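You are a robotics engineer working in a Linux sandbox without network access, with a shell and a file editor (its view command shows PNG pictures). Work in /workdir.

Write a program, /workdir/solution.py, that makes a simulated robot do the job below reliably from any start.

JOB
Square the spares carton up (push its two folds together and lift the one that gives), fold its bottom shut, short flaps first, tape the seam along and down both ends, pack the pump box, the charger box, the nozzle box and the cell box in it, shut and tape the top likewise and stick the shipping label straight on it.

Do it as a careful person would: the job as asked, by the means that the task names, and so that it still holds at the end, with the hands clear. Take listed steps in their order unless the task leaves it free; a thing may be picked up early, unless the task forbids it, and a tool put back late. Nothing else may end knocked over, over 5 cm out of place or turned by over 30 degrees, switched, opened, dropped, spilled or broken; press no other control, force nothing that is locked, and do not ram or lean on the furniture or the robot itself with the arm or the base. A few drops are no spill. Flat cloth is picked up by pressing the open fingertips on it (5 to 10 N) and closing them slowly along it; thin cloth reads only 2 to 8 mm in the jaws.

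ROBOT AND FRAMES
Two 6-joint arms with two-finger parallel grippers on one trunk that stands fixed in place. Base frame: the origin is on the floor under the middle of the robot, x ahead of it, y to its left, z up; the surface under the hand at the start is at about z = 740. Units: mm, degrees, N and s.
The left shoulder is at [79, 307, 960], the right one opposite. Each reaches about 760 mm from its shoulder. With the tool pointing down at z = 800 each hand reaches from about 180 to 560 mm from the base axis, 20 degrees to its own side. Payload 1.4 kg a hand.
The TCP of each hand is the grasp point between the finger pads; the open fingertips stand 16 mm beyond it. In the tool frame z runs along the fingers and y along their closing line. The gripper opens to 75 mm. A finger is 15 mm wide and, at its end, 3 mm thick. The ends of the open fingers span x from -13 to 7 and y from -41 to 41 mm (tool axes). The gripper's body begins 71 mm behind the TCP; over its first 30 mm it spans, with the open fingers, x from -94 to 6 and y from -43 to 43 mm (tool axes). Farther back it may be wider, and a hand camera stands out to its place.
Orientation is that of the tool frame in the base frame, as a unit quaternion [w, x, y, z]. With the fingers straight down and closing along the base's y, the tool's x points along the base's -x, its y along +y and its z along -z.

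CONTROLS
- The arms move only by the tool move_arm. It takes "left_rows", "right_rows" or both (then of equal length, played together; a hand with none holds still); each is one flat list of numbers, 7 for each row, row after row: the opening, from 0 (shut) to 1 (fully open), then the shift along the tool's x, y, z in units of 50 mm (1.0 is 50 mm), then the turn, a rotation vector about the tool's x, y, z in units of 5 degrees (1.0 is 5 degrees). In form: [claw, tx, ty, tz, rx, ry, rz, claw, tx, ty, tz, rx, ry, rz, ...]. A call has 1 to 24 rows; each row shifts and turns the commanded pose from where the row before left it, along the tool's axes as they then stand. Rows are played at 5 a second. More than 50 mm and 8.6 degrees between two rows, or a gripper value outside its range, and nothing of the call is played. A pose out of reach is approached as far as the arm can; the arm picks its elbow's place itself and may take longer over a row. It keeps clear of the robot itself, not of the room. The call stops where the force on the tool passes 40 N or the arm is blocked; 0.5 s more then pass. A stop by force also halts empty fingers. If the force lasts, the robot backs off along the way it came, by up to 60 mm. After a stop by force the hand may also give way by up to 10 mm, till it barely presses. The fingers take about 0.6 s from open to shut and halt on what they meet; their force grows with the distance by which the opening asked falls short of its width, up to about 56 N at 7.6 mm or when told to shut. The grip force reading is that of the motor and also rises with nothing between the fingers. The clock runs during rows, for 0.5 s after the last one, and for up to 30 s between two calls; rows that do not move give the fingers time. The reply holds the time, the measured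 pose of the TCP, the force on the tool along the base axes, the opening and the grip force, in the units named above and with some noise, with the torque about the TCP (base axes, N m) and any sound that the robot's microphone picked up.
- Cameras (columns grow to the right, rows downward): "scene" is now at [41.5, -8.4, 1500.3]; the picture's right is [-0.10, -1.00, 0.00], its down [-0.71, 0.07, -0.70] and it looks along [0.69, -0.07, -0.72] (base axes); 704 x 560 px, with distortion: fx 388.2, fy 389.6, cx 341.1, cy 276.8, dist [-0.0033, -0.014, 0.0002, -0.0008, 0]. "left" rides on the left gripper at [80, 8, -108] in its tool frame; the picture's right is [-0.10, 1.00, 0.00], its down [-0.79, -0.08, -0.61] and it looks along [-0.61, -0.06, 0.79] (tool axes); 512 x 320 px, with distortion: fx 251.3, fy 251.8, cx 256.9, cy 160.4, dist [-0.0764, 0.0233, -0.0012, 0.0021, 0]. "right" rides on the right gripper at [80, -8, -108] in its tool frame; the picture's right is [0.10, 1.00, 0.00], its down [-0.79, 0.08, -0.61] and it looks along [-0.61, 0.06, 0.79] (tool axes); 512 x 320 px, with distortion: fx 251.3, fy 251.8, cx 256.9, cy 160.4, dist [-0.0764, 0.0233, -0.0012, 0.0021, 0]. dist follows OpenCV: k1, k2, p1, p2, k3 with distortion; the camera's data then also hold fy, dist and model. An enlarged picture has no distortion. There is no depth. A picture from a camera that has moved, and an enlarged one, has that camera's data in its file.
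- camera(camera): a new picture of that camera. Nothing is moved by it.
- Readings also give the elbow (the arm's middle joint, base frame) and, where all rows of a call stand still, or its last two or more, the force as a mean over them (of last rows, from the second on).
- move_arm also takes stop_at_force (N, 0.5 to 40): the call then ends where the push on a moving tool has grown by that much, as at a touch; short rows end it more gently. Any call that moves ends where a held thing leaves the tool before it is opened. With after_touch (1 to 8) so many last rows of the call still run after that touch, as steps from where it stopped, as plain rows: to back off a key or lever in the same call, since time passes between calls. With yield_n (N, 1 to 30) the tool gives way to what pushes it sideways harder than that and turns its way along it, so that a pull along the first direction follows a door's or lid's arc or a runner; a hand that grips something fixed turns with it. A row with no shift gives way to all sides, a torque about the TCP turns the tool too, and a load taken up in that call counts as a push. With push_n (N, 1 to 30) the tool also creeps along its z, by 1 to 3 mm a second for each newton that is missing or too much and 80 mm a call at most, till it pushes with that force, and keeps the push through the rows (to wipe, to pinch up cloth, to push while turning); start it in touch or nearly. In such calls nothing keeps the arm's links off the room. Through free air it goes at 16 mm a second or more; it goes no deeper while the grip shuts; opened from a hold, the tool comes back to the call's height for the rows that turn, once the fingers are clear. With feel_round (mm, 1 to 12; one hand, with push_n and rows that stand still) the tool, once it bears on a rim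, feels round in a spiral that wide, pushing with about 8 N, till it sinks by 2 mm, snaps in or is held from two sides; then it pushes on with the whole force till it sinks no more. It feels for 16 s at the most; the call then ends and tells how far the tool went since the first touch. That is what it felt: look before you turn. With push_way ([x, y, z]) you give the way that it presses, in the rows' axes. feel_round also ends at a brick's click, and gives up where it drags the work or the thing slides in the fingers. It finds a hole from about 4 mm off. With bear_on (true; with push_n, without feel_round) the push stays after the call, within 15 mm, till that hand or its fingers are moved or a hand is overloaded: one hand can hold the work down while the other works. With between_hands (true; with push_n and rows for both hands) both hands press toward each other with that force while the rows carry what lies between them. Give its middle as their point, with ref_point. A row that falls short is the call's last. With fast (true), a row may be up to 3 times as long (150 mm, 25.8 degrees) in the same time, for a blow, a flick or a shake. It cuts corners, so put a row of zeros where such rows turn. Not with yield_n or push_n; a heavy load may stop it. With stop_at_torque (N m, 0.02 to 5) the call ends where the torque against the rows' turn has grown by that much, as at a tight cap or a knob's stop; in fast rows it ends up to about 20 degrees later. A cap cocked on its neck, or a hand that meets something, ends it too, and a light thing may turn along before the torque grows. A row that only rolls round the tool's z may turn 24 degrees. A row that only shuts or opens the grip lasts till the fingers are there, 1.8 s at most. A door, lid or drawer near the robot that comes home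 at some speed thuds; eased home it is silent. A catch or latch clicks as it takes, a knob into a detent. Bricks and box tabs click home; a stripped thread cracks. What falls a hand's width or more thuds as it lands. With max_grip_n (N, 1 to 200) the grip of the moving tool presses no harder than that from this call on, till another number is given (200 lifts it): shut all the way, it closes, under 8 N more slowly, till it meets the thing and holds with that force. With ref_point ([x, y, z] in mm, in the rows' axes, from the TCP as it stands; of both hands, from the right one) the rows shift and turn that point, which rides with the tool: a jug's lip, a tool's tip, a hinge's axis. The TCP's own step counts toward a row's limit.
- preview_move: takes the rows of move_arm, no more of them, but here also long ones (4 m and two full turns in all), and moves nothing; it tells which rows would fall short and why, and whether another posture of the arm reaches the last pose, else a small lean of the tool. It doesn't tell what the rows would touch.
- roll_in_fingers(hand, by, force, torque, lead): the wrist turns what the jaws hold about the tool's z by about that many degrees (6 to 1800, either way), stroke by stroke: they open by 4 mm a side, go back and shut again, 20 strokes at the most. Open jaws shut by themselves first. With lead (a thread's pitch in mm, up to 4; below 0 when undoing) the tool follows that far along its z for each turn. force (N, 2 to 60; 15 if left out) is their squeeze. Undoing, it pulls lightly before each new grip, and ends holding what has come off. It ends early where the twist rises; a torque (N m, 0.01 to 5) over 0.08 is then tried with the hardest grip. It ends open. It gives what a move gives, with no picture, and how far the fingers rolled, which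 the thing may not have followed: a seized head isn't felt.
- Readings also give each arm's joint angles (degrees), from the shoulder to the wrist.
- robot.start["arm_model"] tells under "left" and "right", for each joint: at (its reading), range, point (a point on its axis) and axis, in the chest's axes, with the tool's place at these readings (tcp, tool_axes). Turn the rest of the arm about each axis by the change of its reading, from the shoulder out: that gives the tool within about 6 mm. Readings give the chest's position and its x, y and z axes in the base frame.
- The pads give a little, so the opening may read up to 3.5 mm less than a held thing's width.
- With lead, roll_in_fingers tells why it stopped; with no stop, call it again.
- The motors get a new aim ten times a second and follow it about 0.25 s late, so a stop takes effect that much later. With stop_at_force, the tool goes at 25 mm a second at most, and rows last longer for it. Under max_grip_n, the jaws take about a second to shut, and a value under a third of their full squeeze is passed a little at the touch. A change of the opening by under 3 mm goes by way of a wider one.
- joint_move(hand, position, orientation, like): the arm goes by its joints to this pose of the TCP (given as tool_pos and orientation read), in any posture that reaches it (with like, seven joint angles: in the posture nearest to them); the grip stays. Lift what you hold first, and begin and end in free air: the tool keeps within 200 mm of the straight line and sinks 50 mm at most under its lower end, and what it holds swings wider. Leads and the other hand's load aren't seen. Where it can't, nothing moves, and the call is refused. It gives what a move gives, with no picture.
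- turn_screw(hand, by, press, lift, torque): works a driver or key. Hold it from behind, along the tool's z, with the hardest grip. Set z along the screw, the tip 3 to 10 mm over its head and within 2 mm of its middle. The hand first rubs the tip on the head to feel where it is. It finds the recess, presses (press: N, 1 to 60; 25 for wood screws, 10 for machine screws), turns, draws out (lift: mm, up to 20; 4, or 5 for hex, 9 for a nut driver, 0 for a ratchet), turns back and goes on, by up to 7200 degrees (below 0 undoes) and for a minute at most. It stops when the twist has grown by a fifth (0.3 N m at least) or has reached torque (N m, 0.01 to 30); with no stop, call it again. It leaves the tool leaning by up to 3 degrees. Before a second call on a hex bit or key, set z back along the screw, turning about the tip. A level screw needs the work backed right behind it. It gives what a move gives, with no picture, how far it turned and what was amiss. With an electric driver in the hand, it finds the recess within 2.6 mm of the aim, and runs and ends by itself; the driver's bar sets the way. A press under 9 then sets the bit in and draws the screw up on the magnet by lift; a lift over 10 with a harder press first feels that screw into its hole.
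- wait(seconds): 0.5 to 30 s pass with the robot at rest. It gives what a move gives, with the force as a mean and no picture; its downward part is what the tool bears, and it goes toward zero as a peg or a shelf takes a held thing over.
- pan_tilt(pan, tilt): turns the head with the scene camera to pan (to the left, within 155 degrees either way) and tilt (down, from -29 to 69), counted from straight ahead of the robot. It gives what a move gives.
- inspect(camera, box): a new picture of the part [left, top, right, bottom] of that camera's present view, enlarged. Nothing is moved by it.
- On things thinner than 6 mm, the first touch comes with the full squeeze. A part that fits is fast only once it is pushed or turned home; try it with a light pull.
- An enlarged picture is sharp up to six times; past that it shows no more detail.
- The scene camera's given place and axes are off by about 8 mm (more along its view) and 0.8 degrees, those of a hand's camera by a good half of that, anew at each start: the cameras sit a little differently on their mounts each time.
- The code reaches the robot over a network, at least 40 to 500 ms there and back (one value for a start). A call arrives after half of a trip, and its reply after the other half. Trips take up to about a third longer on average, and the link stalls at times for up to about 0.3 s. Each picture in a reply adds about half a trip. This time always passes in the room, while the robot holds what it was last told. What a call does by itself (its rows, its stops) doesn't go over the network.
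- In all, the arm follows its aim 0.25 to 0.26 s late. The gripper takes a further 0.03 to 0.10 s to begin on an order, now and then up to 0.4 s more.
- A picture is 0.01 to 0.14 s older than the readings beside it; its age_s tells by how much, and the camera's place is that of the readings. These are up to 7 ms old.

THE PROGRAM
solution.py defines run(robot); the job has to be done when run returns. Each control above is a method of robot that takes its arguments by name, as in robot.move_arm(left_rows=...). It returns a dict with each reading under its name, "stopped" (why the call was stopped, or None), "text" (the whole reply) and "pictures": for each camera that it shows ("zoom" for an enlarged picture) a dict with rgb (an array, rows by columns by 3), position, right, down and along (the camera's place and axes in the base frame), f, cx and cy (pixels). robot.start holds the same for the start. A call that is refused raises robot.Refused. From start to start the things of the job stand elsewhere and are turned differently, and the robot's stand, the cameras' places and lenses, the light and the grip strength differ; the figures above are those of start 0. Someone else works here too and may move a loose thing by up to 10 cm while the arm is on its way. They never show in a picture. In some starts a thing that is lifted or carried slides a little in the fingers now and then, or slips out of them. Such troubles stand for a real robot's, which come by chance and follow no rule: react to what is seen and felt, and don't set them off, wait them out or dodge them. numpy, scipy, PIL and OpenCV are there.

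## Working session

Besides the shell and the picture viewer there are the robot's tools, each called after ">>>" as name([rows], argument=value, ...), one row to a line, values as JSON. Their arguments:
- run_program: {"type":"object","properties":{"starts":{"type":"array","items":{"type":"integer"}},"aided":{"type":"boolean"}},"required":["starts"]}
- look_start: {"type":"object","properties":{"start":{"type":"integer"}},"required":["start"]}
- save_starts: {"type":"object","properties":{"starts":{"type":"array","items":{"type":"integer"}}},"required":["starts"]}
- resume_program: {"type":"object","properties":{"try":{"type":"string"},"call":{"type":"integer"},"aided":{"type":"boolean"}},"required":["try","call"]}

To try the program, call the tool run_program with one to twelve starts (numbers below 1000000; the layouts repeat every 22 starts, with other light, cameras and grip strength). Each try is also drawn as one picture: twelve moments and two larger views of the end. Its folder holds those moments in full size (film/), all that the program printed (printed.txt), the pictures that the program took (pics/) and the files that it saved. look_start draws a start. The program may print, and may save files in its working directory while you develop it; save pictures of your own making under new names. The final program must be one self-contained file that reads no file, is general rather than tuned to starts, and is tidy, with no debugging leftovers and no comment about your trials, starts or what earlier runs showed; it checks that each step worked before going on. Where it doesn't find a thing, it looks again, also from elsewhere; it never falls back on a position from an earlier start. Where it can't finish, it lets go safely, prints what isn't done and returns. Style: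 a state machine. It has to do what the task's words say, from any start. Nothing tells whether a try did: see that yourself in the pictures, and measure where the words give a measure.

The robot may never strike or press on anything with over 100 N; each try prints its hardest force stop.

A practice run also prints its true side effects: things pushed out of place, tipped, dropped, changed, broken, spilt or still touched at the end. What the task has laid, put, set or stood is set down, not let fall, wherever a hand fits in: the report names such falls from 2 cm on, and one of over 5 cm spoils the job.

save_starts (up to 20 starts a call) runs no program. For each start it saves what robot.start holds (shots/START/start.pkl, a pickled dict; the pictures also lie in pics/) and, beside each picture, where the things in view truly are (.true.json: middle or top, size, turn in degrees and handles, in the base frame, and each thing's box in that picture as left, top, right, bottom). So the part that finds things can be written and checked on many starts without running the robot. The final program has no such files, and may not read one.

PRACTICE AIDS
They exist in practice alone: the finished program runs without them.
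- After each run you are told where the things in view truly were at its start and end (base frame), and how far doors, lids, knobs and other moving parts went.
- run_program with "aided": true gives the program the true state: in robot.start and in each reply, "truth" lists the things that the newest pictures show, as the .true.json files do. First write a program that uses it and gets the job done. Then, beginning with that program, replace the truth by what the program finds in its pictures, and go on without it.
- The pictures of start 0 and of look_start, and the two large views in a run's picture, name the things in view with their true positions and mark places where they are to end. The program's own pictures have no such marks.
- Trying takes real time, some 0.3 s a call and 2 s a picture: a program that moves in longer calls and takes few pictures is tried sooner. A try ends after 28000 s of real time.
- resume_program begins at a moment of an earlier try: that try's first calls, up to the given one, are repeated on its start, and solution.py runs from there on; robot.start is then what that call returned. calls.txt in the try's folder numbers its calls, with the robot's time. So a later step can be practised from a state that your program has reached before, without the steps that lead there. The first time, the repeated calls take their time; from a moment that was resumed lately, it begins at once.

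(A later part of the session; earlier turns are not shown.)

```bash
cd /workdir; ls; ls dev; cat dev/mk.sh; wc -l dev/*.py
```

```text
__pycache__
dev
pics
runs
shots
solution.py
start0
e1.py
e10.py
e11.py
e12.py
e13.py
e14.py
e15.py
e16.py
e17.py
e18.py
e19.py
e2.py
e20.py
e3.py
e4.py
e5.py
e6.py
e7.py
e8.py
e9.py
k0.py
lib0.py
lib1.py
lib2.py
mk.sh
mont.py
t1.py
t10.py
t11.py
t2.py
t3.py
t4.py
t5.py
t6.py
t7.py
t8.py
t9.py
#!/bin/bash
cd /workdir/dev; cat lib0.py "$@" > ../solution.py; python3 -m py_compile ../solution.py
   13 dev/e1.py
   19 dev/e10.py
   19 dev/e11.py
   26 dev/e12.py
   22 dev/e13.py
   16 dev/e14.py
   16 dev/e15.py
   13 dev/e16.py
   12 dev/e17.py
   11 dev/e18.py
   24 dev/e19.py
   15 dev/e2.py
   16 dev/e20.py
   14 dev/e3.py
   21 dev/e4.py
   17 dev/e5.py
   15 dev/e6.py
   14 dev/e7.py
   18 dev/e8.py
   14 dev/e9.py
   15 dev/k0.py
  193 dev/lib0.py
   30 dev/lib1.py
   77 dev/lib2.py
   15 dev/mont.py
   19 dev/t1.py
   25 dev/t10.py
   30 dev/t11.py
   13 dev/t2.py
   10 dev/t3.py
   22 dev/t4.py
    7 dev/t5.py
   17 dev/t6.py
   12 dev/t7.py
   19 dev/t8.py
    8 dev/t9.py
  847 total
```

```bash
cd /workdir/dev; cat lib0.py
```

```text
import math, pickle
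import cv2
import numpy as np
from scipy.spatial.transform import Rotation as Rot
np.set_printoptions(precision=1,suppress=True,linewidth=170)
SIDE={'left':1,'right':-1}
LO=np.array([-148,-88,2,-88,2,-118.]);HI=np.array([173,118,175,88,178,118.])
R0=np.array([[0,0,1],[0,1,0],[-1,0,0.]])
DOWN=np.diag([-1.,1,-1])
def V(*a): return np.array(a,float)
def unit(v): return np.asarray(v,float)/np.linalg.norm(v)
def rot(axis,deg): return Rot.from_rotvec(unit(axis)*math.radians(deg)).as_matrix()
def rx(d): return rot([1,0,0],d)
def ry(d): return rot([0,1,0],d)
def rz(d): return rot([0,0,1],d)
def R_of(q): return Rot.from_quat([q[1],q[2],q[3],q[0]]).as_matrix()
def q_of(R):
    q=Rot.from_matrix(R).as_quat();return [float(q[3]),float(q[0]),float(q[1]),float(q[2])]
def rv(R): return np.degrees(Rot.from_matrix(R).as_rotvec())
def from_rv(v): return Rot.from_rotvec(np.radians(v)).as_matrix()
def frame(z,x=None,y=None):
    z=unit(z)
    if x is not None:
        x=np.asarray(x,float);x=unit(x-z*(x@z));return np.c_[x,np.cross(z,x),z]
    y=np.asarray(y,float);y=unit(y-z*(y@z));return np.c_[np.cross(y,z),y,z]
L1=264.;L2=math.hypot(245,60);A2=math.degrees(math.atan2(60,245))
def fk(h,q,pts=False):
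    s=-SIDE[h]
    R=rz(s*q[0]);p=V(60,300*SIDE[h],960)+R@V(20,0,0);P=[p]
    R=R@ry(q[1]);p=p+R@V(0,0,264);P.append(p)
    R=R@ry(q[2]-90);p=p+R@V(245,0,60);P.append(p)
    R=R@ry(q[3]);p=p+R@V(74,0,0);P.append(p)
    R=R@rz(-s*(q[4]-90))@rx(s*q[5]);p=p+R@V(166.3,0,-44);P.append(p)
    return (p,R@R0,np.array(P)) if pts else (p,R@R0)
def ik(h,p,R):
    s=-SIDE[h]
    w=p-166.3*R[:,2]-44*R[:,0]-V(60,300*SIDE[h],960)
    a=math.degrees(math.atan2(w[1],w[0]))
    M=rz(-a)@R@R0.T
    psi=math.degrees(math.asin(max(-1,min(1,M[1,0]))))
    phi=math.degrees(math.atan2(-M[2,0],M[0,0]))
    rho=math.degrees(math.atan2(-M[1,2],M[1,1]))
    r=math.hypot(w[0],w[1])-20-74*math.cos(math.radians(phi));z=w[2]+74*math.sin(math.radians(phi))
    d=math.hypot(r,z)
    if d>L1+L2-0.5 or d<30: return None
    q2=math.degrees(math.atan2(r,z)-math.acos((L1*L1+d*d-L2*L2)/(2*L1*d)))
    q3=180-math.degrees(math.acos((L1*L1+L2*L2-d*d)/(2*L1*L2)))+A2
    q4=(phi-q2-(q3-90)+180)%360-180
    return V(s*a,q2,q3,q4,90-s*psi,s*rho)
def margin(h,p,R):
    q=ik(h,p,R)
    if q is None: return -99.
    return float(min((q-LO).min(),(HI-q).min(),q[2]-A2-12))
class Cam:
    def __init__(s,d):
        s.rgb=d.get('rgb');s.p=np.array(d['position'],float)
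        M=np.c_[d['right'],d['down'],d['along']];u,_,vt=np.linalg.svd(M);s.R=u@vt
        s.K=np.array([[d['f'],0,d['cx']],[0,d.get('fy',d['f']),d['cy']],[0,0,1.]]);s.dist=np.array(d.get('dist',[0]*5),float)
    def px(s,P):
        c=(np.atleast_2d(P)-s.p)@s.R
        return cv2.projectPoints(c.astype(float),np.zeros(3),np.zeros(3),s.K,s.dist)[0].reshape(-1,2)
    def ray(s,uv):
        n=cv2.undistortPoints(np.array(uv,float).reshape(-1,1,2),s.K,s.dist).reshape(-1,2)
        return np.c_[n,np.ones(len(n))]@s.R.T
    def at(s,uv,z):
        d=s.ray(uv);return s.p+d*((z-s.p[2])/d[:,2])[:,None]
def load_cam(path):
    import json
    d=json.load(open(path+'.json'));d['rgb']=cv2.imread(path+'.png')[:,:,::-1].copy();return Cam(d)
RESUME=None
class Bot:
    def __init__(s,robot,cmd=None,claw=None):
        s.r=robot;s.last=robot.start;s.log=[]
        s.cmd=cmd or {h:s.pose(h) for h in SIDE}
        s.claw=claw or {h:(1.0 if s.last[h+'_grip_width']>70 else 0.0) for h in SIDE}
        s.truth={};s.n=0;s.states={}
        if RESUME:
            d=pickle.load(open(f'/workdir/runs/{RESUME[0]}/log.pkl','rb'));s.n=RESUME[1]
            s.states={k:v for k,v in d['states'].items() if k<=s.n};s.cmd,s.claw=(dict(x) for x in s.states[max(s.states)]);s.truth=d['truth']
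        s.n-=1
        s.note(robot.start)
    def note(s,r):
        s.n+=1
        if 'left_tool_pos' in r: s.last=r
        if 'truth' in r:
            T=r['truth'];T=T['things'] if isinstance(T,dict) else T
            for t in T: s.truth[t['name']]=t
        s.log.append({k:v for k,v in r.items() if k not in('pictures',)})
        return r
    def pose(s,h): return np.array(s.last[h+'_tool_pos'],float),R_of(s.last[h+'_orientation'])
    def q(s,h): return np.delete(np.array(s.last[h+'_joint angles'],float),2)
    def force(s,h): return np.array(s.last[h+'_contact_force'])
    def show(s,tag='',hands=SIDE):
        for h in hands:
            p,R=s.pose(h);c,C=s.cmd[h]
            print(f"{tag} t{s.last['t']} {h[0]} p",p,'e',p-c,rv(R@C.T),'F',s.force(h),'w',s.last[h+'_grip_width'],s.last['stopped'] or '')
        for k,v in s.last.items():
            if 'reach' in k or 'sound' in k or 'heard' in k: print('   ',k,v)
    def rows(s,h,path):
        p,R=s.cmd[h];out=[]
        for P,Q,c in path:
            out.append([float(c),*map(float,R.T@(P-p)/50),*map(float,rv(R.T@Q)/5)]);p,R=P,Q
        return out
    def play(s,paths,**kw):
        n=len(next(iter(paths.values())))
        for h,pt in paths.items():
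            m=min(margin(h,P,Q) for P,Q,c in pt)
            if m<0: print('  !! margin',h,round(m,1),pt[-1][0])
        for i in range(0,n,24):
            a={h+'_rows':sum(s.rows(h,pt[i:i+24]),[]) for h,pt in paths.items()}
            r=s.note(s.r.move_arm(**a,**kw))
            for h,pt in paths.items():
                P,Q,c=pt[i:i+24][-1];s.cmd[h]=(P,Q);s.claw[h]=c
                if r['stopped'] or 'out of reach' in r['text']: s.cmd[h]=s.pose(h)
            s.states[s.n]=(dict(s.cmd),dict(s.claw));s.save()
            if 'out of reach' in r['text']: print('  !!',[l for l in r['text'].split('\n') if 'out of reach' in l]);break
            if r['stopped']: print('  !! stopped',r['stopped']);break
        return r
    def line(s,h,p=None,R=None,claw=None,n=None,step=30,turn=7):
        a,A=s.cmd[h];p=a if p is None else np.asarray(p,float);R=A if R is None else R
        w=rv(R@A.T);c=s.claw[h] if claw is None else claw
        n=n or max(1,math.ceil(np.linalg.norm(p-a)/step),math.ceil(np.linalg.norm(w)/turn))
        return [(a+(p-a)*k/n,from_rv(w*k/n)@A,c) for k in range(1,n+1)]
    def go(s,h,p=None,R=None,claw=None,step=30,turn=7,hold=2,**kw):
        pt=s.line(h,p,R,claw,step=step,turn=turn)
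        return s.play({h:pt+[pt[-1]]*hold},**kw)
    def go2(s,L,Rr,step=30,turn=7,hold=2,**kw):
        n=max(len(s.line('left',*L,step=step,turn=turn)),len(s.line('right',*Rr,step=step,turn=turn)))
        a=s.line('left',*L,n=n);b=s.line('right',*Rr,n=n)
        return s.play({'left':a+[a[-1]]*hold,'right':b+[b[-1]]*hold},**kw)
    def jpath(s,h,p,R,claw=None,dq=5):
        q0=ik(h,*s.cmd[h]);q1=ik(h,np.asarray(p,float),R);c=s.claw[h] if claw is None else claw
        n=max(1,math.ceil(np.abs(q1-q0).max()/dq))
        while True:
            pt=[(*fk(h,q0+(q1-q0)*k/n),c) for k in range(1,n+1)]
            rows=np.array(s.rows(h,pt))
            if np.linalg.norm(rows[:,1:4],axis=1).max()<0.9 and np.linalg.norm(rows[:,4:],axis=1).max()<1.65: return pt
            n+=1
    def jgo2(s,L,Rr,hold=2):
        a=s.jpath('left',*L);c=s.jpath('right',*Rr);n=max(len(a),len(c))+hold
        return s.play({'left':a+[a[-1]]*(n-len(a)),'right':c+[c[-1]]*(n-len(c))})
    def tips(s,tag=''):
        print(f'#{s.n}',tag,' | '.join(f"{h[0]} {s.pose(h)[0]+s.pose(h)[1]@TIP} e{s.pose(h)[0]-s.cmd[h][0]} F{s.force(h)}" for h in SIDE))
    def jgo(s,h,p,R,claw=None,hold=2):
        pt=s.jpath(h,p,R,claw);return s.play({h:pt+[pt[-1]]*hold})
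    def cam(s,name): return Cam(s.note(s.r.camera(camera=name))['pictures'][name])
    def zoom(s,name,box): return Cam(s.note(s.r.inspect(camera=name,box=[int(b) for b in box]))['pictures']['zoom'])
    def head(s,pan,tilt): return s.note(s.r.pan_tilt(pan=float(pan),tilt=float(tilt)))
    def wait(s,t): return s.note(s.r.wait(seconds=t))
    def save(s): pickle.dump(dict(log=s.log,n0=RESUME[1] if RESUME else 0,states=s.states,truth=s.truth),open('log.pkl','wb'))
def look_pose(h,eye,target,up=-12):
    """tool pose whose camera stands at eye and sees target in the upper picture"""
    sy=SIDE[h];cp=V(80,8*sy,-108);al=unit([-0.61,-0.06*sy,0.79]);dn=unit([-0.79,-0.08*sy,-0.61])
    v=unit(al+dn*math.tan(math.radians(up)));d=unit(np.asarray(target,float)-eye)
    A=frame(v,y=[0,1,0]);best=None
    for k in range(0,360,10):
        B=frame(d,x=[0.3,0.2,0.9])@rz(k);R=B@A.T;p=eye-R@cp
        m=min(margin(h,p,R),30)+min(p[2]-830,0)*0.5
        if best is None or m>best[0]: best=(m,p,R)
    return best
TIP=V(-1,0,16)
def tcp_for(tip,R,off=TIP): return np.asarray(tip,float)-R@off
def tr(b,tag=''):
    t=b.truth;c=t.get('spares carton',{})
    print(f'#{b.n}',tag,c.get('centre'),c.get('yaw'),c.get('tilt'),' '.join(f"{''.join(w[0] for w in k.split()[2:])}{'' if 'front' not in k else ''}={v['now']:g}" for k,v in sorted(t.items()) if 'now' in v and (abs(v['now'])>0.9)))
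def aim(az,pitch,roll=0): return rz(az)@ry(pitch)@rx(roll)@R0
def at(h,tip,R,claw=None): return (tcp_for(tip,R),R,claw)
def jac(h,q):
    p,R=fk(h,q);J=np.zeros((6,6))
    for i in range(6):
        d=np.zeros(6);d[i]=1e-3;P,Q=fk(h,q+d);J[:3,i]=(P-p)/math.radians(1e-3)/1000;J[3:,i]=rv(Q@R.T)/1e-3
    return J

KJ=V(80,80,80,10,10,10)
def ff(h,tip,R,F,claw=None,off=TIP,M=(0,0,0)):
    """command that leaves the point off at tip while it pushes with F"""
    p=tcp_for(tip,R,off);q=ik(h,p,R);F=np.asarray(F,float)
    W=np.r_[F,np.cross(R@off/1000,F)+M]
    return (*fk(h,q+np.degrees(jac(h,q).T@W/KJ)),claw)
def glide(b,goals,n=4,hold=2,**kw):
    P={}
    for h,g in goals.items(): P[h]=b.line(h,*g,n=max([n]+[len(b.line(k,*v)) for k,v in goals.items()]))
    return b.play({h:p+[p[-1]]*hold for h,p in P.items()},**kw)
def wrench(b,h,off=TIP):
    """force that the hand exerts at the point off, from the joints' give"""
    q=ik(h,*b.pose(h));tau=KJ*np.radians(ik(h,*b.cmd[h])-q);J=jac(h,q);r=b.pose(h)[1]@off/1000
    Jp=J[:3]+np.cross(J[3:].T,r).T;w=1/V(.4,.4,.4,.06,.06,.06)
    return np.linalg.lstsq(Jp.T*w[:,None],tau*w,rcond=None)[0]
def tip(b,h,off=TIP): p,R=b.pose(h);return p+R@off
def ortho(c,z,x0=100,x1=950,y0=-850,y1=400,s=1.0):
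    xs=np.arange(x1,x0,-s);ys=np.arange(y1,y0,-s);X,Y=np.meshgrid(xs,ys,indexing='ij')
    u=c.px(np.c_[X.ravel(),Y.ravel(),np.full(X.size,z)]).astype(np.float32).reshape(*X.shape,2)
    return cv2.remap(c.rgb,u[...,0],u[...,1],cv2.INTER_LINEAR)
```

```bash
cd /workdir/dev; cat lib1.py lib2.py e20.py
```

```text
def grasp(flip,a,s=-60,d=-6):
    z=V(math.sin(math.radians(a)),0,-math.cos(math.radians(a)));R=frame(z,y=[0,-1 if flip else 1,0]);return V(s,-17,d),R
ROLLER=V(141,-50,0);ROLL=V(32,7.5,0)
def gun_frame(sig,t):
    u=V(math.cos(math.radians(sig)),math.sin(math.radians(sig)),0);gx=-V(0,0,1)*math.cos(math.radians(t))-u*math.sin(math.radians(t));gy=-u*math.cos(math.radians(t))+V(0,0,1)*math.sin(math.radians(t))
    return np.c_[gx,gy,np.cross(gx,gy)]
def on_gun(c,G,g): return c+G@g[0],G@g[1]
def zoom_at(b,P,w=130,cam=None):
    c=cam or b.cam('scene');u=c.px(P)[0];h=w*560/704
    x0=min(max(u[0]-w/2,0),704-w);y0=min(max(u[1]-h/2,0),560-h)
    b.zoom('scene',[x0,y0,x0+w,y0+h]);return c
def push(h,p,R,loads,claw=None):
    """command that leaves the tool at p,R while it exerts the forces of loads (point, force)"""
    q=ik(h,p,R);W=np.zeros(6)
    for P,F in loads: W+=np.r_[F,np.cross((P-p)/1000,F)]
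    return (*fk(h,q+np.degrees(jac(h,q).T@W/KJ)),claw)
COM=V(25,0,-3)
def gun_cmd(g,roller,G,F=(0,0,0)):
    c=roller-G@ROLLER;p,R=on_gun(c,G,g)
    return push('right',p,R,[(c+G@COM,V(0,0,4.8)),(roller,np.asarray(F,float))],0)
def gun_now(b,g):
    p,R=b.pose('right');G=R@g[1].T;return p+G@(ROLLER-g[0]),G
def gun_force(b,g):
    ro,G=gun_now(b,g);p,R=b.pose('right');q=ik('right',p,R);J=jac('right',q)
    tau=KJ*np.radians(ik('right',*b.cmd['right'])-q)-J.T@np.r_[0,0,4.8,np.cross((ro+G@(COM-ROLLER)-p)/1000,V(0,0,4.8))]
    Jp=J[:3]+np.cross(J[3:].T,(ro-p)/1000).T;w=1/V(.4,.4,.4,.06,.06,.06)
    return np.linalg.lstsq(Jp.T*w[:,None],tau*w,rcond=None)[0]
def gshow(b,g,tag=''):
    ro,G=gun_now(b,g);t=b.truth.get('red tape gun',{})
    print(f'#{b.n}',tag,'ro',ro,'gx',G[:,0]*10,'F',gun_force(b,g),'dc',V(*t.get('centre',[0,0,0]))-ro+G@ROLLER,b.last.get('heard',''))
def cs(t): return math.cos(math.radians(t)),math.sin(math.radians(t))
def seg(a,b,n,r0,r1=None):
    t=np.linspace(0,1,n)[:,None];return np.c_[V(*a)*(1-t)+V(*b)*t,np.linspace(r0,r0 if r1 is None else r1,n)]
def hand_balls(h,w):
    """spheres (x,y,z,r) in the tool frame; the last 14 mm of the fingers are left out"""
    B=[]
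    for s in (-1,1):
        for a,c in (((6,2),(6,-58)),((-19,2),(-65,-45)),((-65,-45),(-90,-58)),((-6,2),(-44,-58))):
            for out in (0,1):
                y=lambda z:s*(w/2+out*(3+(16-z)*0.31))
                B.append(seg((a[0],y(a[1]),a[1]),(c[0],y(c[1]),c[1]),4,0))
        for x in (-4,-30,-58,-84):
            for z in (-68,-91): B.append([[x,s*35,z,10],[x,0,z,10]])
    B+=[seg((-44,0,-110),(-44,0,-166),3,34),seg((0,0,-118),(60,8*SIDE[h],-118),4,7),[[82,8*SIDE[h],-116,18]]]
    return np.vstack(B)
_HB={}
def balls(h,p,R,w):
    k=(h,round(w))
    if k not in _HB: _HB[k]=hand_balls(h,w)
    B=_HB[k];q=ik(h,p,R);P=fk(h,q,True)[2]
    return np.vstack([np.c_[B[:,:3]@R.T+p,B[:,3]],seg(P[3],P[2],3,36),seg(P[2],P[1],6,40,45)])
def box_gap(B,box):
    c,R,half=box;d=np.abs((B[:,:3]-c)@R)-half
    return float((np.linalg.norm(np.maximum(d,0),axis=1)+np.minimum(d.max(1),0)-B[:,3]).min())
def pair_gap(A,B): return float((np.linalg.norm(A[:,None,:3]-B[None,:,:3],axis=2)-A[:,None,3]-B[None,:,3]).min())
I3=np.eye(3)
DECK=(V(-100,0,600),I3,V(260,440,293));TABLE=(V(600,0,700),I3,V(420,1200,40))
def quality(h,p,R,w,obs,cap=15):
    m=margin(h,p,R)
    if m<-20: return m
    B=balls(h,p,R,w)
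    return min(m,cap,box_gap(B,DECK)-12,box_gap(B,TABLE)+3,*[box_gap(B,o) for o in obs])
def carton_now(b):
    """centre and axes (bottom->top, towards left end, third) from the truth"""
    t=b.truth;g=lambda n:V(*t['spares carton'+n]['centre'])
    return g,t
def pinch_R(a,lean=65): return ry(a)@frame(V(math.cos(math.radians(lean)),-math.sin(math.radians(lean)),0),y=[0,0,1])
def tr2(b,tag=''):
    t=b.truth;g=lambda n:V(*t['spares carton '+n]['centre']) if 'spares carton '+n in t else V(0,0,0)
    f=t['spares carton'];print(f'#{b.n}',tag,f['tilt'],'L',g('left wall'),'R',g('right wall'),' '.join(f"{''.join(w[0] for w in k.split()[2:])}={v['now']:g}" for k,v in sorted(t.items()) if 'now' in v and abs(v['now'])>1.5))
def sync(b,h,p=None,R=None):
    if p is None: p,R=b.pose(h)
    q=ik(h,p,R);r=b.note(b.r.joint_move(hand=h,position=[float(v) for v in p],orientation=q_of(R),like=[float(v) for v in np.insert(q,2,0)]))
    b.cmd[h]=(p,R);b.states[b.n]=(dict(b.cmd),dict(b.claw));b.show('sync',[h])
def blend(A,B,t): return from_rv(rv(B@A.T)*min(1,max(0,t)))@A
UP=V(0,0,1)
def fold(b,h,H,d,Rf,steps,M,rf=lambda phi:60,offf=lambda phi:7,claw=0,show=True):
    for phi in steps:
        c,s=cs(phi);u=d*s+UP*c;n=d*c-UP*s;r=rf(phi)
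        F=n*M/r*1000*min(1,max(0,phi)/25)
        glide(b,{h:ff(h,H+u*r-n*offf(phi),Rf(phi),F,claw)},n=3,hold=1)
        if show: print(tip(b,h),wrench(b,h),end='');tr2(b,phi)
def pose_true(b,zh=923):
    t=b.truth;L=V(*t['spares carton left wall']['centre']);R=V(*t['spares carton right wall']['centre'])
    if L[1]<R[1]: L,R=R,L
    C=(L+R)/2;C[2]=zh;psi=math.degrees(math.atan2(R[0]-L[0],L[1]-R[1]));Y=rz(psi);return C,psi,Y[:,0],Y[:,1]
def jaw_R(d,ex,lean,fwd):
    """fingers closing along the carton, leaning outward and forward; the camera on the robot's side"""
    c,s=cs(lean);z=d*s-UP*c;y=d*c+UP*s;c,s=cs(fwd);z=z*c+ex*s
    R=frame(z,y=y);return R if R[:,0]@ex<0 else frame(z,y=-y)
def jaw_at(h,P,R,d,w,F=(0,0,0)):
    """the inner fingertip at P"""
    sg=np.sign(R[:,1]@d);return ff(h,P,R,F,w/75,off=TIP+V(0,sg*w/2,0))
def hold_R(ex,ey):
    R=frame(-ey*0.6-UP*0.8,y=ex);return R if R[:,0]@ey>0 else frame(R[:,2],y=-ex)
def fetch_gun(b,c0=V(494,-456,769),yaw=10,c1=V(495,-477,769),yaw1=58):
    h='right';g=grasp(0,20,-75);p,R=on_gun(c0,rz(yaw),g)
    b.jgo(h,p+UP*130,R,0.8);b.go(h,p,R,0.8);b.go(h,p,R,0,hold=5)
    def carry(c,G,g,n=4): p,R=on_gun(c,G,g);glide(b,{h:push(h,p,R,[(c+G@COM,V(0,0,4.8))],0)},n=n)
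    carry(c0+UP*20,rz(yaw),g);carry(c1+UP*20,rz(yaw1),g);p,R=on_gun(c1,rz(yaw1),g);b.go(h,p,R,0);b.go(h,p,R,0.8,hold=4);b.go(h,p+UP*90)
    g=grasp(1,15,-55);p,R=on_gun(c1,rz(yaw1),g)
    b.jgo(h,p+UP*110,R,0.8);b.go(h,p,R,0.8);b.go(h,p,R,0,hold=5);carry(c1+UP*140,rz(yaw1),g);gshow(b,g)
    return g
def gun_balls(roller,G):
    B=[[141,-50,z,15] for z in(-15,0,15)]+[[50+27*math.cos(a),8+27*math.sin(a),0,29] for a in np.arange(8)*math.pi/4]+[[110,-35,0,28]]
    B=np.vstack([B,seg((-15,-17,0),(-140,-17,0),6,16)]);return np.c_[(B[:,:3]-ROLLER)@G.T+roller,B[:,3]]
POLE=seg((0,0,893),(0,0,1450),12,45)
PARK=V(-75,-25,140,0,90,0)
def park(h): q=PARK.copy();return fk(h,q)
CAL=[((430,-330,890),(430,60,890)),((330,-200,1040),(500,150,950)),((470,-190,890),(330,40,1040)),((520,-420,950),(420,-130,890))]
def run(robot):
    b=Bot(robot);b.head(-12,50);P={}
    for R_,L_ in CAL:
        b.jgo2(at('left',L_,aim(-75,25,0),0),at('right',R_,aim(55,25,0),0),hold=4)
        c=b.cam('scene') if not P else c
        P[b.n]=1
        for h in SIDE: zoom_at(b,tip(b,h),117,c)
    b.jgo2(at('left',(400,200,1000),aim(-40,45,0),0),at('right',(400,-380,1000),aim(20,45,0),0))
    b.jgo2((*park('left'),0),(*park('right'),0));c=b.cam('scene')
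    t=b.truth;f=V(*t['spares carton']['centre'])
    zoom_at(b,f+V(0,-85,0),280,c);zoom_at(b,f+V(30,260,0),240,c);zoom_at(b,f+V(50,-400,0),240,c)
    print({k:(v['centre'],v['size'],v['yaw']) for k,v in t.items() if 'centre' in v and 'spares' not in k and 'box' not in k and 'shirt' not in k})
    b.save()
```

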